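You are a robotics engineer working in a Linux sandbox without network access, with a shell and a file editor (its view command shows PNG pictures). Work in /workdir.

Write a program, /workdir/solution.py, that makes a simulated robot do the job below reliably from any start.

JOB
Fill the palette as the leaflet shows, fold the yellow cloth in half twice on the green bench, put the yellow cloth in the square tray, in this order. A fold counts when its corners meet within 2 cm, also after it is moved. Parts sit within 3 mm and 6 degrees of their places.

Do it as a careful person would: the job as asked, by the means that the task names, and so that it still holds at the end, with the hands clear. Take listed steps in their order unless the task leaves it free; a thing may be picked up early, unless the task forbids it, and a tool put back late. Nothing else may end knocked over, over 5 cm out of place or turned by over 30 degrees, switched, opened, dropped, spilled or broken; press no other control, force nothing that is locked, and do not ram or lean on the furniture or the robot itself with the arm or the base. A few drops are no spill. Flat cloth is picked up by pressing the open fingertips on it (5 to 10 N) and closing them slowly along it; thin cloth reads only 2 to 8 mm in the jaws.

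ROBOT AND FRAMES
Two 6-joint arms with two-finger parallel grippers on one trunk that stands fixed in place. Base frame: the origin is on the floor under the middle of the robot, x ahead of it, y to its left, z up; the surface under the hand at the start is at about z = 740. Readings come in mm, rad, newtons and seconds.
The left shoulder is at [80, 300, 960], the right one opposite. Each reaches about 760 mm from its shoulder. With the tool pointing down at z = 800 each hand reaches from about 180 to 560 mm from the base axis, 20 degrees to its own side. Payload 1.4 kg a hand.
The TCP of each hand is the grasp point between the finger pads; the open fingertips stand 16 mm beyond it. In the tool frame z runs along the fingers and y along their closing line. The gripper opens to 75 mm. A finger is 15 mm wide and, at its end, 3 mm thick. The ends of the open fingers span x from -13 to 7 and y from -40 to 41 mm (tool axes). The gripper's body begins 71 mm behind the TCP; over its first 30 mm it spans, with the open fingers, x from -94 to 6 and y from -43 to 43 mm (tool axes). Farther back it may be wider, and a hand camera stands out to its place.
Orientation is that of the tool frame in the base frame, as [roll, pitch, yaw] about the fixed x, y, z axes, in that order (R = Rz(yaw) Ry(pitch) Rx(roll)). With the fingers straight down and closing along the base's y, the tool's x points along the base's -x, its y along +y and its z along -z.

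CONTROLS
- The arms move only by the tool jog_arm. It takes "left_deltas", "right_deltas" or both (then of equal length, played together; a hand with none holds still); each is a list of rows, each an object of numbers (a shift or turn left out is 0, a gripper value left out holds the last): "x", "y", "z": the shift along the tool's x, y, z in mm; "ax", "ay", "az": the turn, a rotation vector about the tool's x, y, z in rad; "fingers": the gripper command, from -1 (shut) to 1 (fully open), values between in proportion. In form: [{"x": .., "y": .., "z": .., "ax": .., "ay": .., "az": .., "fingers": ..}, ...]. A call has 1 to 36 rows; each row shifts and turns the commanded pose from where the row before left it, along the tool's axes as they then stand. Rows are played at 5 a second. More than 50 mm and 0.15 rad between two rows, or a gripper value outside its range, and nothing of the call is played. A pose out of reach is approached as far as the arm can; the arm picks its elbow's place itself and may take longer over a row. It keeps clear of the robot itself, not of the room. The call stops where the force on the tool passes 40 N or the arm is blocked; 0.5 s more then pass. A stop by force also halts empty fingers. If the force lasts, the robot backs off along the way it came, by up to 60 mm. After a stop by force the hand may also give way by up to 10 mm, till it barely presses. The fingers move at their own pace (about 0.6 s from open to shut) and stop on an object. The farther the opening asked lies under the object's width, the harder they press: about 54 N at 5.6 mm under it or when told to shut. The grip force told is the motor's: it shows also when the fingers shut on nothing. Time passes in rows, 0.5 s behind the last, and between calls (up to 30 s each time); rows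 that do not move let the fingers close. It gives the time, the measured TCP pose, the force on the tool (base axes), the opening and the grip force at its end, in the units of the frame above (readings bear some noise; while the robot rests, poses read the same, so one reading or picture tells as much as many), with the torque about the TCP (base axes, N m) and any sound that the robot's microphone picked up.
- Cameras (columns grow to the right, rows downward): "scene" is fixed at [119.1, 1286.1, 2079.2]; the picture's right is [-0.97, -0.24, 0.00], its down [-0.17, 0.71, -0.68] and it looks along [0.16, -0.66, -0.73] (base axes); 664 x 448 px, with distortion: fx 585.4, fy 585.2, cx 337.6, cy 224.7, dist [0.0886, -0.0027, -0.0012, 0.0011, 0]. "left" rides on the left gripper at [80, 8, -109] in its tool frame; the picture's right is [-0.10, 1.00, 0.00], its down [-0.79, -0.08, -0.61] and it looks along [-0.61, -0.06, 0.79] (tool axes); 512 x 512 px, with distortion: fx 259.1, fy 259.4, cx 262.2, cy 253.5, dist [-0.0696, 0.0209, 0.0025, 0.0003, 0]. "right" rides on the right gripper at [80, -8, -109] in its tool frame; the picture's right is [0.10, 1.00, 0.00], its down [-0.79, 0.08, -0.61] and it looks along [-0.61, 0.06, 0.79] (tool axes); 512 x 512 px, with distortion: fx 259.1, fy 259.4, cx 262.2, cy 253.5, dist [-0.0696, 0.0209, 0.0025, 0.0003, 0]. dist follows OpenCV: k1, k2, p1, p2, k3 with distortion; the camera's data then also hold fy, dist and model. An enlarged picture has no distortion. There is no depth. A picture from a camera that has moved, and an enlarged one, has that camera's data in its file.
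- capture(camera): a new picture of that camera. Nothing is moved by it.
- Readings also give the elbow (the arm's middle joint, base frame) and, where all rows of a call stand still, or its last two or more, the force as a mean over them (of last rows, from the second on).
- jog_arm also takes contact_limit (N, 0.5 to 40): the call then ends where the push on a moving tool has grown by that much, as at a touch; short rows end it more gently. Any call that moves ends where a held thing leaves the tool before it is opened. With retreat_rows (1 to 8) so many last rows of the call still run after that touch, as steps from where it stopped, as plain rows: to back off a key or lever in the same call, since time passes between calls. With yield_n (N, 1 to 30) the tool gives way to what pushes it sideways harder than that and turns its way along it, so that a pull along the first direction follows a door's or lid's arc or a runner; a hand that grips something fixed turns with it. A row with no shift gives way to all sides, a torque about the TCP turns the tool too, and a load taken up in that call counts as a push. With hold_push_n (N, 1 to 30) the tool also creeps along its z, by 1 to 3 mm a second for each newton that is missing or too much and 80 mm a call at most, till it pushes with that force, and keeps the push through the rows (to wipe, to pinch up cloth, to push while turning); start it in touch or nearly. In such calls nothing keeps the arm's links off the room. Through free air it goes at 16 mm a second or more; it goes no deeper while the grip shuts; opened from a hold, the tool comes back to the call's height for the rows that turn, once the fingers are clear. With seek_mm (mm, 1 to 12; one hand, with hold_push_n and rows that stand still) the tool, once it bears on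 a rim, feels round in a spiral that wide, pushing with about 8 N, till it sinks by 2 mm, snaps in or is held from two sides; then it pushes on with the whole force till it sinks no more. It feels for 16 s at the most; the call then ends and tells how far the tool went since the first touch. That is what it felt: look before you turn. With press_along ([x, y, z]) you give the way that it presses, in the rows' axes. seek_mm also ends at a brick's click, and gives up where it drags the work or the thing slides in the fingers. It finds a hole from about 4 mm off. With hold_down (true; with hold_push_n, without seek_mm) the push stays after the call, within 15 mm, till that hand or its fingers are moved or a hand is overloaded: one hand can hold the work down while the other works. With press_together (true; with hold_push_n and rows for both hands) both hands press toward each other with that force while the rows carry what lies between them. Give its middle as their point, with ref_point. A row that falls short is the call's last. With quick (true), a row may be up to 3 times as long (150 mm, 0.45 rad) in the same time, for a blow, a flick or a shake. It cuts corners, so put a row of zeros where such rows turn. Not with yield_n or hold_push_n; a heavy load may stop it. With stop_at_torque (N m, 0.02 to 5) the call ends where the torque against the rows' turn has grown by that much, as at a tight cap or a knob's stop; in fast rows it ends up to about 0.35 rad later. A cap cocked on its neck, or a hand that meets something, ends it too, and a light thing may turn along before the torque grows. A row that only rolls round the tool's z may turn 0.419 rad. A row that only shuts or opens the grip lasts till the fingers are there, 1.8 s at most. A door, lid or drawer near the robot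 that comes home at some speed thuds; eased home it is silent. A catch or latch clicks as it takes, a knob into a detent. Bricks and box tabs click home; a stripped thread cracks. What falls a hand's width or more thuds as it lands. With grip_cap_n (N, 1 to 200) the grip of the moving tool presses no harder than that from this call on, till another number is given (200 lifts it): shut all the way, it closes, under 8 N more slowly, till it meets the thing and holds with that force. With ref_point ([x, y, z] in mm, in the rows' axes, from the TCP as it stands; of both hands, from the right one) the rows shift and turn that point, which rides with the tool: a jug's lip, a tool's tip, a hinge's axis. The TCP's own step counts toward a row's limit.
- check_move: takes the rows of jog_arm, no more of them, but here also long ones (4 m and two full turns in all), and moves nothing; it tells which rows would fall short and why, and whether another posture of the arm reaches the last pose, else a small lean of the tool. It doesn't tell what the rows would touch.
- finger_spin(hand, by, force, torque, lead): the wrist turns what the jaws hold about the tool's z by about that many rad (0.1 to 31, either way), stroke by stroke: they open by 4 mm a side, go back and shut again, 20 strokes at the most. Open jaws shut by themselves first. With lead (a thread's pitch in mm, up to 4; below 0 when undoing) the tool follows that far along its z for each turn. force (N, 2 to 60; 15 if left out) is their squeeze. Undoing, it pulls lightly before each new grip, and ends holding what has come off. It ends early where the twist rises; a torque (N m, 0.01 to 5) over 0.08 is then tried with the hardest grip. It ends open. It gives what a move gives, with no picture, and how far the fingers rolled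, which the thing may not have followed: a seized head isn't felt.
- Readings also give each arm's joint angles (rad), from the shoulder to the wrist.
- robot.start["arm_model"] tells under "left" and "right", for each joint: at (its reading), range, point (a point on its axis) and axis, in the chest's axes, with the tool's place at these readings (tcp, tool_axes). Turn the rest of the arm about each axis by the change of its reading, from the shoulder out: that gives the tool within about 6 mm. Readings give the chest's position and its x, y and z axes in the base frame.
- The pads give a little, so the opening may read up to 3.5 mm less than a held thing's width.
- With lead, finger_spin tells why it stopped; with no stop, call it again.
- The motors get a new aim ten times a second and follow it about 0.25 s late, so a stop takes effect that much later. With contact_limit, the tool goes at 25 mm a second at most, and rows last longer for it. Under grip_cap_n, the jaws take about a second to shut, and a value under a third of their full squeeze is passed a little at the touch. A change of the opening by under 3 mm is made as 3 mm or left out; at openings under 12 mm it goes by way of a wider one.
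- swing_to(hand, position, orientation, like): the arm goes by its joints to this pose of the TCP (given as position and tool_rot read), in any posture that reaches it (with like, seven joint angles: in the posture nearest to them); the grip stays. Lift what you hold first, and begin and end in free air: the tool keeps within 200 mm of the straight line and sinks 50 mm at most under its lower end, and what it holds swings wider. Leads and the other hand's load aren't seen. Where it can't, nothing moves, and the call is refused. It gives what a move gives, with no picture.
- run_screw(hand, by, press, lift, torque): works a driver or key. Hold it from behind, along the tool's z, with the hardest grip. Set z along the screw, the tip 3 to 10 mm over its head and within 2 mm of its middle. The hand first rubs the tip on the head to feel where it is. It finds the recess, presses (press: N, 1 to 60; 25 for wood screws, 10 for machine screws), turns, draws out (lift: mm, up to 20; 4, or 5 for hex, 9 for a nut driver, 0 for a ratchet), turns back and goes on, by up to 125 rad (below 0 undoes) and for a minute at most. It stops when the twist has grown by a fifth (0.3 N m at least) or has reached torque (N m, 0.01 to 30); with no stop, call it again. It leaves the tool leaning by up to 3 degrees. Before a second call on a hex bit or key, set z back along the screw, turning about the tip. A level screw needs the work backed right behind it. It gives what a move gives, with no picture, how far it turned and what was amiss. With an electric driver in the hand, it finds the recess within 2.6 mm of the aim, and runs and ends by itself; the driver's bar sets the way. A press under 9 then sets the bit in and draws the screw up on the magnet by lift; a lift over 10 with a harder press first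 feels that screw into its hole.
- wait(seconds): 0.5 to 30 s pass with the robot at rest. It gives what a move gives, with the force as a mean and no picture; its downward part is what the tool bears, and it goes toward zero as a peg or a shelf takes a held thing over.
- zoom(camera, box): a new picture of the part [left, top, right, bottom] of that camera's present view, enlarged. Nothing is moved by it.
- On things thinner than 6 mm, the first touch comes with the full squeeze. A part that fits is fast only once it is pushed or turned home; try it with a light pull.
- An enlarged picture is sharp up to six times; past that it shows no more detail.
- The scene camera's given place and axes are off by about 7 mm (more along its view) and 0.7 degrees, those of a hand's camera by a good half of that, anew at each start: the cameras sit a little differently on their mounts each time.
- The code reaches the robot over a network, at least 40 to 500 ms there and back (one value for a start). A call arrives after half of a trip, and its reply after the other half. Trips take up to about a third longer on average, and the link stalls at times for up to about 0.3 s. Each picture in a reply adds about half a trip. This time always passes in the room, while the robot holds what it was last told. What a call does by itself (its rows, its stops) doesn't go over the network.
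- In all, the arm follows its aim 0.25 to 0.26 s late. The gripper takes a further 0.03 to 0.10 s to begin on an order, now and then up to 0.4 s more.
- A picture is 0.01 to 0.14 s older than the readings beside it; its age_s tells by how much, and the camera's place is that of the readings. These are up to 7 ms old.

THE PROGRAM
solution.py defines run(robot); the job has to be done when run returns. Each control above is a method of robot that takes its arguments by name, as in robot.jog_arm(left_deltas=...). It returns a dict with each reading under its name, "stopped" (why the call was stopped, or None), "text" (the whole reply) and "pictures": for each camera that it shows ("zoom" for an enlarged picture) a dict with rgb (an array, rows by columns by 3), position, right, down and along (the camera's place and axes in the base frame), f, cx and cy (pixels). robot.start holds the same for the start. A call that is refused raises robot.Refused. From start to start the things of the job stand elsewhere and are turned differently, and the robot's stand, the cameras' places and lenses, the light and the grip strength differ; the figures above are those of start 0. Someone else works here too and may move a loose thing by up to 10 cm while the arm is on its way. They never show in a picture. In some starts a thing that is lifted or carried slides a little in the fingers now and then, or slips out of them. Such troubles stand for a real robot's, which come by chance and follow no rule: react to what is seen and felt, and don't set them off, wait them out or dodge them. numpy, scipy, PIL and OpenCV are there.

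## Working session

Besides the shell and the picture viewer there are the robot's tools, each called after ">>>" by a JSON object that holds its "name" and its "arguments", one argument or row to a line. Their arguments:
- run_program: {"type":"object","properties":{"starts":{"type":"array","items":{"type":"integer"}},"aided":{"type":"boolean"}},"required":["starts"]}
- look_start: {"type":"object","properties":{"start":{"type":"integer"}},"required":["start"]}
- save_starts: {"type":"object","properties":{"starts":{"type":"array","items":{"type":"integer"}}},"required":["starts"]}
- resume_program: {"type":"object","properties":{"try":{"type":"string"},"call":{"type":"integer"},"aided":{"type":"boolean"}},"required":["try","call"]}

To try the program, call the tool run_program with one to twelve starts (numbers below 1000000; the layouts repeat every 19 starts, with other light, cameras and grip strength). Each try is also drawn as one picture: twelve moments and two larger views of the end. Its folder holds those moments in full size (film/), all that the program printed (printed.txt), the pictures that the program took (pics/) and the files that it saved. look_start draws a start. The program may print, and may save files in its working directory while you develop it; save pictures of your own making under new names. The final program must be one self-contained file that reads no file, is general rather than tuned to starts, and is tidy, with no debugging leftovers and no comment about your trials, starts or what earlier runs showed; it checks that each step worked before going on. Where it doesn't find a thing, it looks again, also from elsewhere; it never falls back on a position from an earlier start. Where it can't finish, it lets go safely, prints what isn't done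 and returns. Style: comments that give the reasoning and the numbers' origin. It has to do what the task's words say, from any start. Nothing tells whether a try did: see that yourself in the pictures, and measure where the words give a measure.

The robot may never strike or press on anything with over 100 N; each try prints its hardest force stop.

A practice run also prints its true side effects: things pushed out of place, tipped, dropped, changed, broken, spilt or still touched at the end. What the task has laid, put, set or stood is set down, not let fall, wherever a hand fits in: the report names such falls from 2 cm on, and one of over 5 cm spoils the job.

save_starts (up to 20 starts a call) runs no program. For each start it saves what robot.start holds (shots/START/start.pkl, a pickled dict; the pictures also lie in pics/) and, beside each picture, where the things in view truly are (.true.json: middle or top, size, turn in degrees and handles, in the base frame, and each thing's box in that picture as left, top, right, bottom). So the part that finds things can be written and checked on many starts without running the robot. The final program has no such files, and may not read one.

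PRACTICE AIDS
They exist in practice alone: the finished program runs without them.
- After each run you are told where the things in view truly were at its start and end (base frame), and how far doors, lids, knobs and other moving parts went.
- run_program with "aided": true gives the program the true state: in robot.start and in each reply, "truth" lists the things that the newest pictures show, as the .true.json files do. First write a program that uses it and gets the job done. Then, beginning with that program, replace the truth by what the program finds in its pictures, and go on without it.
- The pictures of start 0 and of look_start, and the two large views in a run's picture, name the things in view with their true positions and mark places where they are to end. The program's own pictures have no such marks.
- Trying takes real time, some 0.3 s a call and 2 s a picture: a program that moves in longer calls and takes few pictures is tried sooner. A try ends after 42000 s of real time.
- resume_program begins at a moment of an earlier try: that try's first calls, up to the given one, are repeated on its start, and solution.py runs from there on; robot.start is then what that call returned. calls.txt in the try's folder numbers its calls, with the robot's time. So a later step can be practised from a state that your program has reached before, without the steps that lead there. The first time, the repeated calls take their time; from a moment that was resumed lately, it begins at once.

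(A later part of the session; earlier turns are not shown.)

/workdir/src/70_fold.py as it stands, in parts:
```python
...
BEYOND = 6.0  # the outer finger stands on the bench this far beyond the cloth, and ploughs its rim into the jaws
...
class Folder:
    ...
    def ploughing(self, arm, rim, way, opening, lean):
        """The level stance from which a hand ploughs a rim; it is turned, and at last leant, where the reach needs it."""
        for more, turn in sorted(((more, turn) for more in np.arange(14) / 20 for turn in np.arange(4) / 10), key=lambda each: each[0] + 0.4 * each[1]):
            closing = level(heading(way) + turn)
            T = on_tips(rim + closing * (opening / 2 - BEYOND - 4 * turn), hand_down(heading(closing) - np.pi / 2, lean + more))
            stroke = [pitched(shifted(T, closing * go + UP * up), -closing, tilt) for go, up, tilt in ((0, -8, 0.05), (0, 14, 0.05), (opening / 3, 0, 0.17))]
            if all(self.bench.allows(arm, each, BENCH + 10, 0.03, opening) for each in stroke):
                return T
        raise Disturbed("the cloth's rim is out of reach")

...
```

```bash
cd /workdir && sed -n 248,336p src/70_fold.py
```

```text
    def swing(self, half, hem, way, *stations):
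        """Swings the hanging cloth down away from the robot (way 1) or toward it, so that it trails out flat behind x = hem."""
        self.carry(half, (hem - way * 30, 310), step=35)
        self.rig.wait(0.5)
        # A hem that touches down steeply or slowly may roll under.
        self.carry(half, *[(hem + way * along, up) for along, up in ((60, 275), *stations)], step=45, quick=True)

    def lay_out(self, half, way):
        """Lays all of the hanging cloth down, and lets go; a far hem is kept within easy reach."""
        hem = self.place[0] - SIDE / 2 if way > 0 else min(self.place[0] + SIDE / 2, 565)
        self.swing(half, hem, way, (190, 150), (250, 65))
        self.carry(half, (hem + way * 280, 30), step=30)
        report('  laid')  #dev
        self.used = [tips_of(arm.pose) for arm in self.rig.arms]
        self.let_go(self.rig.arms)

    def peel(self, arm, length):
        """Draws the held near corner up and outward, till the edge that showed as `length` has unrolled; takes its other corner."""
        rig, other, start = self.rig, self.rig.other(arm), at_height(tips_of(arm.pose), BENCH)
        out = np.clip(2 * (SIDE - length) - 55, 50, 170)  # a fold rolls half as far as its upper layer goes

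        def draw(*stations):
            rig.move(arm, *[arm.within_reach(on_tips(start + [x, arm.side * y, up], hand_down(-arm.side * 1.27, lean)))
                            for x, y, up, lean in stations], step=25)

        draw((10, 0, 70, 0.15))
        for out in (out, min(out + 50, 195)):
            # The last step lets the end of the edge sink back onto the bench.
            draw((35, out, 185, 0.3), (35, out + 40, 115, 0.35))
            guess = at_height(tips_of(arm.pose), BENCH) - [45, arm.side * 200, 0]
            rig.move(other, leaning(other, guess + [50, other.side * 60, 130], 0.0), opening=JAW)
            tips = [tip for tip in tips_in(rig.look(other, guess, 280)) if norm(tip.point - guess) < 110 and tip.inward @ level(arm.side * np.pi / 4) > 0.5]
            report('  peeled'); note('   guess', guess, [(tip.point, round(tip.doubt, 1)) for tip in tips], 'log', len(LOG) - 1); scene_at(rig, guess + [120, 0, 0], 550)  #dev
            tip = min(tips, key=lambda tip: tip.doubt, default=None)
            if tip and tip.doubt < 1.2:
                break
        if tip:
            # The holding hand leans away, to make room for the other one.
            rig.move(arm, arm.within_reach(on_tips(tips_of(arm.pose), hand_down(-arm.side * 1.27, 0.6))), step=25)
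        if tip is None or not self.take({other: Hold(End(at_height(tip.point, BENCH), tip.inward, 1, tip.doubt < 1.2), arm.side * np.pi / 4)}):
            raise Disturbed("no second corner comes out of the cloth")

    def take_near_edge(self):
        """Takes the near edge by its two corners, if the cloth lies about open; tells whether it did."""
        rig, frame = self.rig, self.cloth.frame()
        corners = {arm: self.cloth.corner_near(point, 55) for arm, point in zip(rig.arms, (frame[3], frame[0]))}
        corners = {arm: corner for arm, corner in corners.items() if corner and corner.doubt < 3}
        if self.cloth.area < 0.58 * SIDE ** 2:
            return False
        line = corners[rig.right].point - corners[rig.left].point if len(corners) == 2 else unit(frame[0] - frame[3]) * 250

        def hold(arm, inward):
            return Hold(End(corners[arm].point, inward, 1, True, corners[arm].height), -arm.side * np.pi / 4)

        if abs(norm(line) - SIDE) < 20:
            return self.take({arm: hold(arm, level(heading(line) + np.pi / 2 - arm.side * np.pi / 4)) for arm in rig.arms})
        # One side is rolled under or pleated. The end of that fold looks like a corner, but stands higher and grips thicker.
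        for arm in sorted(corners, key=lambda arm: corners[arm].height + 2 * corners[arm].doubt):
            rig.move(rig.other(arm), above(rig.other(arm)), parked(rig.other(arm)))
            if self.take({arm: hold(arm, corners[arm].inward)}):
                if arm.width < ONE_LAYER:
                    self.peel(arm, norm(line))
                    return True
                self.let_go([arm])
        return False

    def spread(self):
        """Hangs the cloth up by two ends. If they are clean corners it is folded, else laid out; tells whether it was folded."""
        way = -1
        if not self.take_near_edge():
            way = next((way for holds, way in self.pairs()[:8] if self.take(holds)), None)
            if way is None:
                raise Disturbed("the hands can't get at the cloth")
        clean = way < 0 and all(hold.end.flat and arm.width < ONE_LAYER for arm, hold in self.holds.items())
        half = self.hang(self.hem if clean else self.place[0] - 100 * way)
        # An edge that falls short of its length has a pleat in one of the grips.
        if clean and half + np.mean([hold.aside for hold in self.holds.values()]) > SIDE / 2 - 10 and self.fold_once(half):
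            return True
        self.lay_out(half, way)
        return False

    # ---- the first fold

    def sight_hem(self, guesses, reach):
        """The hem's corners ({arm: point}); None if one isn't there."""
        inward = unit(np.subtract(*guesses.values()))
        corners = {arm: self.sight_corner(arm, guess, inward * arm.side, np.cross(inward, UP), reach) for arm, guess in guesses.items()}
        return None if any(corner is None for corner in corners.values()) else corners
```

```bash
cd /workdir && cat src/35_bench.py && grep -n "def ploughing" -A 14 src_049/70_fold.py
```

```text
# ------------------------------------------------------------------ the bench

# Under white light the bench has a hue of 85 to 110 degrees and a saturation near 0.18; board
# and tray have 30 to 35 and 0.4 to 0.55, the cloth 37 to 50 (60 in a glare) and 0.6 or more.
TIPS = np.array([1.0, 0.0, 16.0])  # the middle of the fingertips' ends, in tool axes


def hue_and_saturation(colour):
    hsv = cv2.cvtColor(np.asarray(colour, np.float32).reshape(-1, 1, 3), cv2.COLOR_RGB2HSV).reshape(np.shape(colour))
    return hsv[..., 0], hsv[..., 1]


def materials(view):
    """Masks of the bench's green, of wood and of the cloth's yellow."""
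    hue, saturation = hue_and_saturation(blur(view.colour, 0.7))
    clear = view.clear_of_hand()
    green = (hue > 62) & (hue < 135) & (saturation > 0.085) & (saturation < 0.32)
    yellow = (hue < 64) & (saturation > np.interp(hue, [33, 38, 50], [1.0, 0.55, 0.38]))
    wood = (hue > 27) & (hue < 42) & (saturation > 0.25) & (saturation < 0.66) & ~yellow
    return green & clear, wood & clear, yellow & clear


def depth_inside(mask, cell):
    """How far (mm) each cell of a mask lies from its edge."""
    return cv2.distanceTransform(mask.astype(np.uint8), cv2.DIST_L2, cv2.DIST_MASK_PRECISE) * cell


def largest_part(mask):
    labels, count = ndimage.label(mask)
    return labels == np.bincount(labels.ravel(), minlength=2)[1:].argmax() + 1


def on_tips(point, R):
    """The TCP pose that puts the fingertips at a point."""
    return pose(point - R @ TIPS, R)


def tips_of(T):
    return apply(T, TIPS)


class Bench:
    """Maps of the bench, from pictures that both hands take from high above it."""

    grid = Grid((100, -600), (860, 760), 3.0)

    def __init__(self, views, palette):
        self.views, grid = views, self.grid
        votes = np.zeros((5,) + grid.shape)
        for view in views:
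            green, wood, yellow = materials(view)
            # At half a pan's height, a cell is free air if bench or board shows behind it.
            for index, (mask, height) in enumerate([(green, 0), (wood, 9), (yellow, 5), (green | wood, 14), (view.clear_of_hand(), 14)]):
                votes[index] += view.from_above(mask, grid, BENCH + height)
        green, self.wood, yellow, free = votes[:4] > 0.5 * np.maximum(votes[4], 1)
        self.bare = ndimage.binary_opening(votes[0] > 0.5, iterations=2)
        self.cloth = largest_part(ndimage.binary_opening(yellow, iterations=2))
        self.to_cloth = depth_inside(~self.cloth, grid.cell)
        points = grid.points(PALETTE_TOP)
        local = apply(inverse(palette), points)
        self.palette = within(local[..., 0], local[..., 1], np.add(PALETTE_HALF, 4))
        x, y = points[..., 0], points[..., 1]
        self.near = np.percentile(np.where(green, x, np.inf).min(1)[green.any(1)], 30)
        self.right_end = np.percentile(np.where(green, y, np.inf).min(0)[green.any(0)], 30)
        # All else that stands there is either large, as the leaflet and the shelves are, or may be a pan.
        standing = ~free & ~self.palette & (self.to_cloth > 6)
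        solid = depth_inside(depth_inside(~standing, grid.cell) < 7, grid.cell) > 40
        self.large = depth_inside(~solid, grid.cell) < 36
        self.small = standing & ~self.large & (x > self.near)
        self.far = ndimage.minimum_filter1d(np.where(self.large & (x > 450), x, x.max()).min(1), 11)

    def has_room(self, points):
        """Whether points are clear of what stands at the back; the leaflet leans back by 0.73 mm a mm."""
        far = np.interp(points[:, 1], self.grid.low[1] + np.arange(len(self.far)) * self.grid.cell, self.far)
        return np.all(points[:, 0] < far + 0.6 * (points[:, 2] - BENCH))

    def allows(self, arm, T, floor=BENCH + 30, margin=0.05, opening=JAW):
        """Whether the arm reaches T, with the hand's body above `floor` and all of the hand in free room."""
        body = apply(T, hand_points(opening)[4:])
        return body[:, 2].min() > floor and hand_is_clear(arm, T, BENCH - 25, margin, opening) and self.has_room(body)


def survey(rig, palette):
    """Looks over the whole bench with both hands, near to far, and parks them."""
    views = []
    rig.move_both({arm: [above(arm)] for arm in rig.arms}, opening=JAW)
    for x, z, lean in ((250, 1020, 0.0), (380, 1000, 0.15), (460, 1020, 0.42)):
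        rig.move_both({arm: [pose([x, y, z], hand_down(0, lean))] for arm, y in zip(rig.arms, (330, -180))})
        views += [rig.look(arm) for arm in rig.arms]
    rig.move(rig.right, parked(rig.right))
    return Bench(views, palette)


def above(arm, height=BENCH + 130, T=None):
    """A pose, or the present one, raised till the fingertips are at a height; far out it also draws back."""
    low = arm.goal if T is None else T
    T = shifted(low, UP * max(0, height - tips_of(low)[2]))
    while arm.slack(T) < 0.02 and norm(T[:2, 3] - arm.base[:2]) > 300:
        T = shifted(T, -5 * level(heading(T[:3, 3] - arm.base)))
    return T if arm.slack(T) >= 0 else arm.within_reach(low)


def draw_back(rig):
    """Raises both hands, and takes those that are near the middle out toward their own sides."""
    rig.move_both({arm: [above(arm, BENCH + 100)] for arm in rig.arms})
    rig.move_both({arm: [above(arm, BENCH + 130, shifted(arm.goal, [0, arm.side * max(0, 200 - arm.side * arm.goal[1, 3]), 0]))] for arm in rig.arms})


def step_aside(rig, arm, by):
    """After a mishap: lifts a hand off what it is at and takes it toward its own side, as far as it gets."""
    arm.aim = arm.read
    for shift in ([0, arm.side * 8, 45], [0, arm.side * by, 30]):
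        rig.play({arm: [arm.within_reach(shifted(arm.pose, shift))]}, step=25)


def hover(rig, bench, arm, point, distance, turn=0.0):
    """Brings a hand's camera to look at a point from as steeply above as it gets; tells whether it could."""
    outward = heading(point - arm.base)
    for lean in np.arange(0, 0.9, 0.08):
        for yaw in (turn, turn + 0.9, turn - 0.9, 1.7, -1.7):
            T = camera_on(arm, hand_down(outward + yaw, lean, outward), point, distance, (0, -0.55))
            if tips_of(T)[2] > BENCH + 70 and bench.allows(arm, T, BENCH + 90, 0.08):
                rig.move(arm, above(arm, min(tips_of(T)[2], BENCH + 100)), T)
                return True
    return False


def leaning(arm, tips, yaw, margin=0.08):
    """The fingertips at a point, the hand turned to `yaw` and leant outward no more than the reach needs."""
    for lean in np.arange(0, 1.5, 0.05):
        T = on_tips(tips, hand_down(yaw, lean, heading(tips - arm.base)))
        if arm.slack(T) > margin:
            return T
    raise Disturbed("a point is out of reach")


def yaw_of(T):
    return heading(np.cross(T[:3, 1], UP))


def stances(bench, arm, tips, across):
    """The poses with the fingertips on a point and the jaws closing along a heading, each with its cost."""
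    for yaw in (across - np.pi / 2, across + np.pi / 2):
        for lean in np.arange(-0.49, 0.71, 0.07):
            T = on_tips(tips, hand_down(yaw, lean))
            if bench.allows(arm, T, BENCH + 25, 0.07) and arm.slack(shifted(T, UP * 35)) > 0.02:
                yield abs(lean) + 0.2 * abs(arm.joints(T)[5]), T


def stance(bench, arm, tips, across):
    return min(stances(bench, arm, tips, across), key=lambda each: each[0], default=(0, None))[1]


def eased(arm, T):
    """A stance, leant about its closing line till the arm has room to press and to lift there."""
    for lean in sorted(np.arange(-6, 7) * 0.05, key=abs):
        leant = on_tips(tips_of(T), T[:3, :3] @ rot_y(lean))
        if min(arm.slack(shifted(leant, UP * up)) for up in (-5, 25)) > 0.04:
            return leant
    raise Disturbed("a point is out of reach")


def pitched(T, way, angle):
    """A pose turned about its fingertips, so that the hand leans toward a level direction."""
    return on_tips(tips_of(T), rot(np.cross(UP, way) * angle) @ T[:3, :3])


def tilt_for(step, opening):
    """The tilt at which one fingertip stands `step` mm lower than the other; by 0.17 rad the cloth is caught."""
    return min(np.arctan2(step, opening + 3), 0.17)


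def pinch(rig, arm, T, opening, force, way=None, step=0.0):
    """Presses the open fingertips on cloth from close above, and shuts them slowly along it.

    A level hand takes only the top layer. To take all layers at a rim that is `step` mm thick, the
    outer finger is kept that much lower, on the bench, and ploughs `way` toward the inner one.
    """
    way = level(heading(T[:3, 1])) if way is None else way
    T = pitched(T, -way, tilt_for(step, opening))
    rig.move(arm, shifted(T, UP * 10), step=20, opening=opening)
    rig.settle({arm: shifted(T, UP * 10)}, 1.5, 3)
    rig.play({arm: [shifted(T, -UP * 2)]}, step=6)
    down, forward, axis = np.array([-UP, way * (step > 0), np.cross(way, UP)]) @ T[:3, :3]

    def press(widths, turns):
        rows = [row(forward * go / 2, axis * turn, width) for width, turn, go in zip(widths, turns, -np.diff(widths, prepend=widths[0]))]
        return rig.send({arm: rows}, hold_push_n=force, press_along=down.tolist(), ref_point=TIPS.tolist())

    press([opening] * 7, [0] * 7)  # the soft joints take two seconds to build up the push, and tilt the hand as they do
    down_at = arm.pose
    for _ in range(3):
        widths = [opening, *np.linspace(opening, 0, int(opening / 4) + 1), 0]  # the jaws mangle steps under 3 mm
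        tilt = np.arcsin(arm.pose[2, 1] * np.sign(arm.pose[:3, 1] @ way))
        stopped = press(widths, np.diff([tilt] + [tilt_for(step, width) for width in widths]))
        # The robot takes a ridge that shifts in the jaws for a thing that it has lost, and stops.
        if "left the tool" not in (stopped or ""):
            break
        opening = arm.width
    arm.opening, arm.aim = 0, arm.read
    return down_at


def levers(arm, T):
    """How far (mm) the fingertips go for a rad of each joint."""
    q = arm.motors_for(T)
    return np.array([tips_of(arm.forward(q + turn)) - tips_of(arm.forward(q)) for turn in np.eye(6) * 1e-4]) / 1e-4


def bearing(arm, T, force):
    """The pose to command, so that the soft joints hold the hand at T while its fingertips bear on something with a force."""
    return arm.true_of(arm.forward(arm.motors_for(T) + levers(arm, T) @ force / 1000 / STIFFNESS))


def shove(rig, arm, T, opening, step):
    """Takes all layers at a rim: the inner finger stands just over them, while the outer one shoves them in along the bench.

    T is the level stance, with the tool's y toward the inner finger, which is kept `step` mm higher than
    the outer one. Gives the fingertips' height as read on the bench.
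    """
    way = level(heading(T[:3, 1]))

    def stand(width, floor):
        tilt = tilt_for(step, width)
        tips = at_height(tips_of(T) + way * (opening - width) / 2, floor + tilt * (width / 2 + 3))
        return pitched(on_tips(tips, T[:3, :3]), -way, tilt)

    rig.move(arm, stand(opening, BENCH + 14), step=20, opening=opening)
    rig.settle({arm: stand(opening, BENCH + 14)}, 1.5, 3)
    force = -UP * DEV_N
    rig.play({arm: [stand(opening, BENCH + 4), bearing(arm, stand(opening, BENCH), force)]}, step=6, loaded=True)
    down_at = arm.pose
    floor = BENCH + (tips_of(arm.pose) - tips_of(stand(opening, BENCH)))[2]
    # The wrist gives 3 to 6 mm to a newton, so the finger's friction has to be commanded along with its way.
    force = force + way * DEV_N * DEV_MU
    for widths in np.array_split(np.linspace(opening, 0, int(opening / 4) + 1), 3):  # the jaws mangle steps under 3 mm
        rig.play({arm: [bearing(arm, stand(max(width, 4), floor), force) for width in widths]}, opening=widths, loaded=True)
        goal = stand(arm.width, floor)
        give = levers(arm, goal)[:, :2].T / STIFFNESS @ levers(arm, goal)[:, :2] / 1000
        force[:2] += np.clip(0.7 * np.linalg.solve(give, (tips_of(goal) - tips_of(arm.pose))[:2]), -1.5, 1.5)
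        note('    shove w', arm.width, 'off', tips_of(arm.pose) - tips_of(goal), 'tilt %.3f %.3f' % (arm.pose[2, 1], goal[2, 1]), 'force', force, arm.force); DEV_LOOK(rig, arm)  #dev
    rig.fingers([arm], 0, 2)
    return down_at


def draw_cloth_aside(rig, bench, height):
    """Takes the cloth where it is widest, and draws it to a bare place away from the pans."""
    grid, points = bench.grid, bench.grid.points(BENCH)
    middle = points[np.unravel_index(depth_inside(bench.cloth, grid.cell).argmax(), grid.shape)]
    taken = depth_inside(bench.bare | (bench.to_cloth < 12), grid.cell) < 12
    # A hidden pan most likely lies under the cloth's side that is toward the palette.
    cost = 2.0 * taken + (bench.to_cloth < 35) * np.clip(0.3 + (points[..., 1] - middle[1]) / 100, 0, 1.5)
    moves = []
    for by in (length * level(angle) for length in (70, 100, 130) for angle in np.arange(0, 2 * np.pi, 0.25)):
        for arm in rig.arms:
            if norm((middle + by - arm.base)[:2]) < 540 and 270 < (middle + by)[0] < 510:
                moves.append((grid.sample(cost, points[bench.cloth] + by).mean() + norm(middle - arm.base) / 5000, arm, by))
    _, arm, by = min(moves, key=lambda move: move[0], default=(0, None, None))
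    T = arm and stance(bench, arm, middle, heading(cv2.PCACompute(points[bench.cloth], None)[1][0]) + np.pi / 2)
    if T is None:
        raise Disturbed("the hand can't get at the cloth")
    note('aside', arm.name, middle, by)  #dev
    rig.move(rig.other(arm), above(rig.other(arm)), parked(rig.other(arm)))
    rig.move(arm, above(arm), above(arm, BENCH + 90, T), opening=55)
    pinch(rig, arm, T, 55, 5.0)
    rig.play({arm: [leaning(arm, middle + share * by + UP * z, yaw_of(T)) for share, z in ((0, height), (1, height), (1, 12))]}, step=25)
    rig.fingers([arm], 55)
    rig.move(arm, above(arm), parked(arm))
421:    def ploughing(self, arm, rim, way, opening, least_turn):
422-        """The level stance from which a hand ploughs a rim, leant and turned outward as far as the whole stroke needs."""
423-        for lean, turn in sorted(((lean, turn) for lean in np.arange(18) / 20 for turn in np.arange(least_turn, 6) * -0.15), key=lambda each: each[0] - 0.5 * each[1]):
424-            closing = level(heading(way) + turn)
425-            T = on_tips(rim + closing * (opening / 2 - BEYOND + 4 * turn), hand_down(heading(closing) - np.pi / 2, lean))
426-            stroke = [pitched(shifted(T, closing * go + UP * up), -closing, tilt) for go, up, tilt in ((-3, -10, 0.1), (-3, 18, 0.1), (opening / 3, 0, 0.2))]
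427-            if all(self.bench.allows(arm, each, BENCH + 10, 0.04, opening) for each in stroke):
428-                return T
429-        raise Disturbed("the cloth's rim is out of reach")
430-
431-    def plough(self, arm, corner, along, way, opening, layers, least, turn=0):
432-        """Takes all layers at the cloth's right edge, `along` it from a corner, till the jaws read `least`; `way` points into the cloth.
433-
434-        Gives the corner's place, as it lay before, from the fingertips.
435-        """
```

```bash
cd /workdir && cat exp/t5.py && cat exp/common.py && cat src/50_tray.py
```

```text
"kinematic dry run of plan v4 with hand-to-hand clearance: t5.py RUN:START[:y[:turn]] ..."
import sys,os,re; sys.path.insert(0,'/workdir/exp'); from fake import *
from scipy.spatial import cKDTree
import itertools
def surf(P,n=7):
    P=np.array(P,float); out=[]
    from scipy.spatial import ConvexHull
    for t in ConvexHull(P).simplices:
        a,b,c=P[t]; m=int(max(np.linalg.norm(a-b),np.linalg.norm(a-c),np.linalg.norm(c-b))/n)+2
        out+=[a+(b-a)*i/m+(c-a)*j/m for i in range(m+1) for j in range(m+1-i)]
    return np.unique(np.round(np.array(out)/4)*4,axis=0)
box=lambda x,y,z:list(itertools.product(x,y,z))
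for arg in sys.argv[1:]:
    run_,n,*rest=arg.split(':'); n=int(n)
    os.makedirs(f'/tmp/f/099_start{n}',exist_ok=True); os.chdir(f'/tmp/f/099_start{n}'); os.system('rm -f *')
    G={}; exec(compile(open('/workdir/solution.py').read(),'solution.py','exec'),G); globals().update({k:v for k,v in G.items() if k not in('G','n')})
    fk=Fake(n,G); rig,pal=setup(fk); fk.rig=rig; LIMIT[:]=[1e5,100,1e5]; Lf,R=rig.arms
    BODY=np.vstack([surf(box((-94,10),(-43,43),(-68,-101))),surf(box((-95,10),(-52,52),(-101,-170))),surf(box((10,100),(-30,30),(-92,-135))),surf(box((-95,5),(-45,45),(-170,-280)))]); FP=np.vstack([surf(f) for f in FINGER])
    worst={}
    def watch():
        P=[apply(a.true_of(fk.T[a.name]),np.vstack([BODY]+[(FP+[0,fk.w[a.name]/2,0])*[1,s,1] for s in (-1,1)])) for a in rig.arms]
        w=norm(apply(fk.T['left'],-WRIST_TO_TCP)-apply(fk.T['right'],-WRIST_TO_TCP))
        d=cKDTree(P[0]).query(P[1],distance_upper_bound=99)[0].min() if w<400 else 99
        if d<int(os.environ.get('SHOW',0)):
            dd,ii=cKDTree(P[0]).query(P[1]); j=dd.argmin(); print('     ',rig.robot.calls,round(d),[(tips_of(a.true_of(fk.T[a.name])).round(),apply(inverse(a.true_of(fk.T[a.name])),p).round()) for a,p in zip(rig.arms,(P[0][ii[j]],P[1][j]))])
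        for k,v in (('gap',d),('wrist',w),('x',min(p[p[:,2]<850,0].min(initial=999) for p in P))):
            if v<worst.get(k,(1e9,))[0]: worst[k]=(round(min(v,999)),rig.robot.calls)
    fk.watch=watch
    L=pickle.load(open(f'/workdir/runs/{run_}_start{n}/log.pkl','rb'))
    def mk(l):
        a=getattr(rig,l['cam']); r,w=a.read,a.width; a.read=l['read']; a.width=l['width']; v=View(l['pic'],a); a.read,a.width=r,w; return v
    txt=open(f'/workdir/runs/{run_}_start{n}/notes.txt').read(); ns=list(map(int,re.findall(r' log (\d+) t',txt))); TRUTH.update(L[ns[0]-1]['truth'])
    F=Folder(rig,pal); B=Bench([mk(l) for l in L[:6]],pal)
    def attempt(name,f):
        t=fk.t; worst.clear()
        try: f(); print('  ',name,'ok',round(fk.t-t),worst)
        except Exception as e:
            print('  ',name,repr(e),[(x.name,x.lineno) for x in traceback.extract_tb(e.__traceback__)][2:])
    G['survey']=lambda *a:B; st=G['slide_tray']
    def st2(r,b,t,g): fk.shut=6; st(r,b,t,g); fk.shut=2; G['find_tray']=lambda v:g
    G['slide_tray']=st2
    attempt('room',F.make_room); print(n,F.place,F.tray_home[:3,3],F.tray[:3,3],round(F.bench.near),round(B.right_end),B.far[np.searchsorted(B.grid.low[1]+np.arange(len(B.far))*3,[-450,-350,-250,-100,0,100])])
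    if rest: F.place[1]=float(rest[0])
    turn=float(rest[1]) if len(rest)>1 else 0
    F.cloth=Cloth([mk(l) for l in L[ns[0]-4:ns[0]]])
    def true(C): TRUTH['yellow cloth']=dict(TRUTH['yellow cloth'],own_corners=np.array(C).tolist())
    sq=lambda m,hx,hy,a=0:np.array([m+rot_z(a)@[x*hx,y*hy,0] for x,y in ((-1,-1),(1,-1),(1,1),(-1,1))])
    G['outermost']=lambda v,p,*a:p
    if not rest:
        attempt('clear',lambda:dev_clear(F))
        fk.poly=np.array([at_height(p,740) for p in F.cloth.grid.place(max(cv2.findContours(F.cloth.mask.astype('u1'),0,2)[0],key=len)[:,0])])
        holds,way=F.pairs()[0]
        Hold.moved_by=lambda s,v:np.zeros(3)
        attempt('take',lambda:F.take(holds)); attempt('lay',lambda:F.lay_out(F.hang(330),1)); attempt('lay-',lambda:F.lay_out(130,-1))
        fk.poly=sq(F.place-[15,0,0],152,152,.1); true(fk.poly[[3,0,1,2]]+[[0,0,0],[0,0,0],[0,0,9],[0,0,9]])
        def f1():
            F.cloth=see_cloth(rig,F.place); F.cloth.corner_near=lambda p,w:TrueCorner(p,F.place); print(F.spread()); rig.move_both({a:[above(a,BENCH+80)] for a in rig.arms}); [inspect(F,a,F.corners[a],level(np.pi-a.side*np.pi/4)) for a in rig.arms]
        for arm,Lg in ((Lf,250),(Lf,195),(R,250),(R,195)):
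            def pl():
                P=sq(F.place,152,152,0); P[[0,1] if arm is Lf else [2,3],1]+=arm.side*(304-Lg); fk.poly=P; true(P); F.cloth=see_cloth(rig,F.place); F.cloth.area=1e5
                F.cloth.corner_near=lambda p,w:TrueCorner(p,p+level(-arm.side*np.pi/4)) if (p[1]-P[:,1].mean())*arm.side>0 else None
                class T_: doubt=0; inward=level(arm.side*np.pi/4)
                ti=G['tips_in']; pe=F.peel
                def fake_tips(v): T_.point=at_height(tips_of(arm.pose),BENCH)-[20,arm.side*float(os.environ.get('S',205)),0]; return [T_]
                G['tips_in']=fake_tips; F.peel=lambda a,l:pe(a,Lg); F.holds={}
                try: assert F.take_near_edge(); F.lay_out(F.hang(F.hem),-1)
                finally: G['tips_in']=ti; del F.peel
            attempt(f'peel {arm.name} {Lg}',pl)
        fk.poly=sq(F.place-[15,0,0],152,152,.1)
        attempt('fold1',f1); os.system('grep -h -e pinch -e half -e tips notes.txt | cut -c1-150')
    fk.poly=sq(at_height([F.hem+77+float(os.environ.get('DX',0)),F.place[1]],740),78,154,turn); true(fk.poly[[3,0,0,3]]); fk.shut=4; IDX[:]=[0,1,2,3]
    os.system('rm -f notes.txt')
    if not rest: attempt('unfold',lambda:(see(F,F.place-[70,0,0]),F.unfold()))
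    attempt('fold2',lambda:(see(F,F.place-[70,0,0]),F.fold_again()))
    fk.poly=sq(at_height([F.hem+77,F.place[1]+77],740),78,78,turn); fk.shut=8; true(fk.poly[[3,3,3,3]])
    os.system('grep -h PLOUGH notes.txt | cut -c1-70')
    if not rest: attempt('pat',lambda:(rig.move(R,above(R),parked(R)),inspect(F,Lf,stack(),level(0.75*np.pi))))
    attempt('smooth',lambda:F.smooth(Lf,fk.poly[3],level(0.75*np.pi)))
    attempt('tray',lambda:(see(F,F.place+[-70,70,0]),F.put_in_tray()))
    attempt('intray',lambda:(rig.move(R,above(R)),inspect(F,R,F.tray[:3,3]+[-70,70,0],level(0.75*np.pi))))
    attempt('home',lambda:st(rig,B,F.tray,F.tray_home))
def dev_clear(F):
    "carries pans that lie in the cloth's place onto the palette"
    rig=F.rig; a=rig.left; k=0
    for n,t in list(TRUTH.items()):
        if 'paint' not in n or t['centre'][1]>F.place[1]+SIDE/2+32 or F.bench.grid.sample(F.bench.to_cloth,np.array([t['centre']]))[0]<1 or t['centre'][1]>F.palette[1,3]-112 and t['centre'][1]>F.place[1]+SIDE/2+20: continue
        p=np.array(t['centre'],float); T=stance(F.bench,a,at_height(p,max(744,t['foot_top_z'][1]-12)),t['yaw']*DEG)
        if T is None: continue
        rig.move(a,above(a,BENCH+70),above(a,BENCH+70,T),shifted(T,UP*25),opening=42); rig.play({a:[T]},step=15); rig.fingers([a],0)
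        rig.play({a:[above(a,BENCH+70),leaning(a,apply(F.palette,[-60+45*(k%3),25-50*(k//3),0])*[1,1,0]+UP*(BENCH+70),0),leaning(a,apply(F.palette,[-60+45*(k%3),25-50*(k//3),0])*[1,1,0]+UP*(BENCH+24),0)]}); rig.fingers([a],45); k+=1
    rig.move(a,above(a)); note('cleared',k)
def stack(): 
    C=own(); return at_height(C.mean(0),BENCH)
def views(F,arm,p):
    rig=F.rig
    for yaw,lean in ((0.3,0.0),(-1.3,0.35)):
        T=camera_on(arm,hand_down(yaw,lean),p,190,(0,-0.35)); T=above(arm,BENCH+60,T)
        if F.bench.allows(arm,T,BENCH+40,0.04): rig.move(arm,T,opening=JAW); rig.look(arm,p,150)
IDX=[]
_report=report
def report(tag):
    C=own()
    if tag=='  back':
        o=np.argsort(C[:,2]); h,t=sorted(o[:2],key=lambda i:-C[i,1]),sorted(o[2:],key=lambda i:-C[i,1]); IDX[:]=[h[0],t[0],t[1],h[1]]
    if not IDX or TAG[0].startswith('round'): return _report(tag)
    C=C[IDX]; t=TRUTH['yellow cloth']; D=sorted(norm(C[i]-C[j]) for i in range(4) for j in range(i)); I=lambda v:np.round(v).astype(int).tolist()
    if D[-1]>200: note(tag,'L1',I(C[0]),'2-1',I(C[1]-C[0]),'| L4',I(C[3]),'3-4',I(C[2]-C[3]),'d',I([norm(C[1]-C[0]),norm(C[2]-C[3])]),'top',t['top_z'],'log',len(LOG))
    else: note(tag,'L1',I(C[0]),'2',I(C[1]-C[0]),'3',I(C[2]-C[0]),'4',I(C[3]-C[0]),'max',I(D[-1]),'top',t['top_z'],'log',len(LOG))
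    return D
def inspect(F,arm,p,outward):
    rig=F.rig
    for lean in (0.32,0.05):
        for turn in (0,0.3,-0.3,0.6,-0.6):
            T=above(arm,BENCH+50,camera_on(arm,hand_down(heading(-outward)+turn,lean),p,190,(0,-0.35)))
            if F.bench.allows(arm,T,BENCH+40,0.04): rig.move(arm,T,opening=JAW); rig.look(arm,p,170); break
def trouble(e): note('TROUBLE',e,[(f.name,f.lineno) for f in traceback.extract_tb(e.__traceback__)][1:])
ROUND=[0]
def spread_and_fold(F,mid,rounds):
    for _ in range(rounds):
        TAG[0]='round%d'%ROUND[0]; ROUND[0]+=1
        try:
            see(F,mid); mid=F.place; F.holds={}
            if F.spread(): return True
        except Disturbed as e:
            trouble(e); F.put_down(); mid=F.cloth.middle
def DEV_HELD(arm): return apply(inverse(arm.pose),own()[IDX][2:]).round().astype(int).tolist()
def DEV_SCENE(rig,p): scene_at(rig,p+[75,-50,0],280)


# ------------------------------------------------------------------ the tray

TRAY_HALF, TRAY_WALL = 110.0, 6.0
TRAY_FLOOR, TRAY_TOP = BENCH + 5, BENCH + 30


def find_tray(views):
    """The tray's pose at the height of its floor, turned by less than 45 degrees."""
    def shape(x, y):
        out = np.maximum(abs(x), abs(y)) - TRAY_HALF
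        band, around = (out > -18) & (out < 0), (out >= 0) & (out < 18)
        return band / band.sum() - around / around.sum()

    # Upright walls stand where the pictures show wood both at their foot and at their top.
    grid = Bench.grid
    wood, other = np.zeros((2,) + grid.shape)
    for view in views:
        green, wooden, _ = materials(view)
        wood += view.from_above(wooden, grid, TRAY_TOP)
        other += np.maximum(view.from_above(green, grid, BENCH), view.from_above(green, grid, TRAY_TOP))
    score, T = match_shape(np.clip(wood, 0, 1) * np.clip(1 - other, 0, 1), grid, shape, 185, np.arange(-45, 45, 1.5) * DEG)
    if score < 0.55:
        raise Disturbed("the tray is nowhere to be seen")
    return shifted(T, UP * TRAY_FLOOR)


def slide_tray(rig, bench, tray, goal):
    """Takes the tray by its right wall, and slides it along the bench to another pose: sideways first, then in or out."""
    arm = rig.right
    wall = at_height(apply(tray, [0, TRAY_WALL / 2 - TRAY_HALF, 0]), TRAY_TOP - 14)
    moves = [T @ inverse(tray) for T in (shifted(goal, [tray[0, 3] - goal[0, 3], 0, 0]), goal)]
    ways = [(cost, T) for cost, T in stances(bench, arm, wall, heading(tray[:3, 1]))
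            if all(bench.allows(arm, move @ T, BENCH + 25, 0.04) for move in moves)]
    if not ways:
        raise Disturbed("the hand can't get at the tray")
    T = min(ways, key=lambda way: way[0])[1]
    rig.move(arm, above(arm), above(arm, BENCH + 90, T), shifted(T, UP * 30), opening=26)
    rig.settle({arm: shifted(T, UP * 30)}, 2, 2)
    rig.move(arm, T, step=10)
    rig.fingers([arm], 0)
    held = 2 < arm.width < 10
    if held:
        rig.move(arm, *[move @ T for move in moves], step=15)
    rig.fingers([arm], 22)
    rig.move(arm, shifted(arm.pose, UP * 30), above(arm), step=25)
    if not held:
        raise Disturbed("the jaws didn't close on the tray")
```

```bash
cd /workdir && python3 - <<'E'
p='src/70_fold.py'; s=open(p).read()
s=s.replace("for turn in np.arange(4) / 10), key=lambda each: each[0] + 0.4 * each[1]):","for turn in np.arange(-5, 5) / 10), key=lambda each: each[0] + 0.4 * abs(each[1])):")
s=s.replace("(opening / 2 - BEYOND - 4 * turn)","(opening / 2 - BEYOND - 4 * abs(turn))")
open(p,'w').write(s)
E
./mk.sh exp/common.py exp/e32.py; time SHOW=8 python3 exp/t5.py 044:6:35 044:4:-35 044:4:-28 044:14:65 2>&1 | cut -c1-220
```

```text
names ok
  PLOUGH left 40 w 4 down [ 0.1 -0.  -2. ] slid [-0.3 21.6  1.2] lean 
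  PLOUGH right 38 w 4 down [-0.   0.1 -2. ] slid [ 0.7 20.9  0.6] lean
  PLOUGH left 34 w 4 down [-0.  0. -2.] slid [ 9.1 16.3  1.2] lean 0.3
  PLOUGH right 38 w 4 down [-0.  0. -2.] slid [ 0.4 20.8  0.9] lean 0.
  PLOUGH left 34 w 4 down [-0.  0. -2.] slid [ 7.4 17.   1.2] lean 0.3
  PLOUGH right 38 w 4 down [ 0.  0. -2.] slid [ 0.3 20.8  0.9] lean 0.
  PLOUGH left 40 w 4 down [ -0.8   4.8 -12.2] slid [  0.8  14.6 -13.6]
  PLOUGH right 38 w 4 down [ 0.  -0.1 -1.9] slid [-1.  20.6  1.4] lean
   room ok 14 {'gap': (99, 1), 'wrist': (591, 1), 'x': (314, 1)}
6 [439.  49. 740.] [ 337. -138.  745.] [ 371. -290.  745.] 193 -399 [451. 832. 862. 862. 862. 862.]
   fold2 ok 61 {'gap': (17, 41), 'wrist': (220, 33), 'x': (209, 37)}
   smooth ok 9 {'gap': (48, 55), 'wrist': (255, 55), 'x': (265, 56)}
   tray ok 38 {'gap': (74, 58), 'wrist': (281, 58), 'x': (263, 75)}
   intray ok 7 {'gap': (99, 87), 'wrist': (785, 88), 'x': (257, 91)}
   home ok 13 {'gap': (99, 94), 'wrist': (809, 94), 'x': (293, 94)}
   room ok 13 {'wrist': (302, 1), 'x': (296, 1), 'gap': (99, 1)}
4 [439. -29. 740.] [ 307. -306.  745.] [ 371. -368.  745.] 163 -504 [790. 784. 817. 862. 664. 634.]
      38 8 [(array([ 327., -133.,  784.]), array([-96., -44., -68.])), (array([ 416., -148.,  765.]), array([  8.,  44., -88.]))]
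      38 4 [(array([ 327., -132.,  789.]), array([-96., -44., -68.])), (array([ 416., -140.,  776.]), array([  8.,  44., -80.]))]
      38 1 [(array([ 327., -130.,  794.]), array([-96., -44., -68.])), (array([ 416., -131.,  788.]), array([  8.,  44., -76.]))]
      41 2 [(array([ 327., -115.,  811.]), array([-96., -44., -72.])), (array([ 416., -110.,  811.]), array([  4.,  44., -72.]))]
      41 2 [(array([ 327., -100.,  821.]), array([-96., -44., -68.])), (array([416., -97., 821.]), array([  4.,  44., -68.]))]
      41 6 [(array([327., -86., 832.]), array([-96., -44., -68.])), (array([416., -84., 832.]), array([  0.,  44., -68.]))]
   fold2 ok 62 {'gap': (1, 38), 'wrist': (186, 33), 'x': (173, 24)}
   smooth ok 9 {'wrist': (239, 55), 'x': (265, 56), 'gap': (48, 55)}
   tray ok 37 {'wrist': (301, 64), 'x': (263, 73), 'gap': (99, 59)}
   intray ok 7 {'gap': (99, 87), 'wrist': (860, 88), 'x': (257, 91)}
   home ok 12 {'gap': (99, 94), 'wrist': (882, 94), 'x': (293, 94)}
   room ok 13 {'wrist': (302, 1), 'x': (296, 1), 'gap': (99, 1)}
4 [439. -29. 740.] [ 307. -306.  745.] [ 371. -368.  745.] 163 -504 [790. 784. 817. 862. 664. 634.]
      38 6 [(array([ 325., -122.,  789.]), array([-96., -44., -68.])), (array([ 416., -132.,  776.]), array([  8.,  44., -80.]))]
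      38 3 [(array([ 325., -121.,  794.]), array([-96., -44., -68.])), (array([ 416., -123.,  788.]), array([  8.,  44., -76.]))]
      41 2 [(array([ 325., -106.,  811.]), array([-96., -44., -68.])), (array([ 416., -102.,  811.]), array([  8.,  44., -68.]))]
      41 3 [(array([325., -92., 821.]), array([-96., -44., -68.])), (array([416., -89., 821.]), array([  4.,  44., -68.]))]
      41 7 [(array([325., -77., 832.]), array([-96., -44., -68.])), (array([416., -76., 832.]), array([  4.,  44., -68.]))]
   fold2 ok 62 {'gap': (2, 41), 'wrist': (188, 33), 'x': (169, 23)}
   smooth ok 9 {'wrist': (238, 55), 'x': (265, 56), 'gap': (48, 55)}
   tray ok 37 {'wrist': (301, 64), 'x': (263, 73), 'gap': (99, 59)}
   intray ok 7 {'gap': (99, 87), 'wrist': (860, 88), 'x': (257, 91)}
   home ok 12 {'gap': (99, 94), 'wrist': (882, 94), 'x': (293, 94)}
   room ok 12 {'wrist': (373, 1), 'x': (345, 4), 'gap': (99, 1)}
14 [439.  65. 740.] [ 352. -210.  745.] [ 371. -274.  745.] 193 -351 [451. 451. 862. 862. 862. 862.]
   fold2 ok 60 {'gap': (13, 50), 'wrist': (203, 35), 'x': (206, 23)}
   smooth ok 9 {'wrist': (237, 57), 'x': (265, 58), 'gap': (47, 57)}
   tray ok 38 {'gap': (72, 60), 'wrist': (263, 60), 'x': (262, 77)}
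   intray ok 7 {'gap': (99, 89), 'wrist': (767, 90), 'x': (259, 93)}
   home ok 12 {'gap': (99, 96), 'wrist': (791, 96), 'x': (299, 96)}
real	0m16.591s
user	0m15.879s
sys	0m1.384s
```

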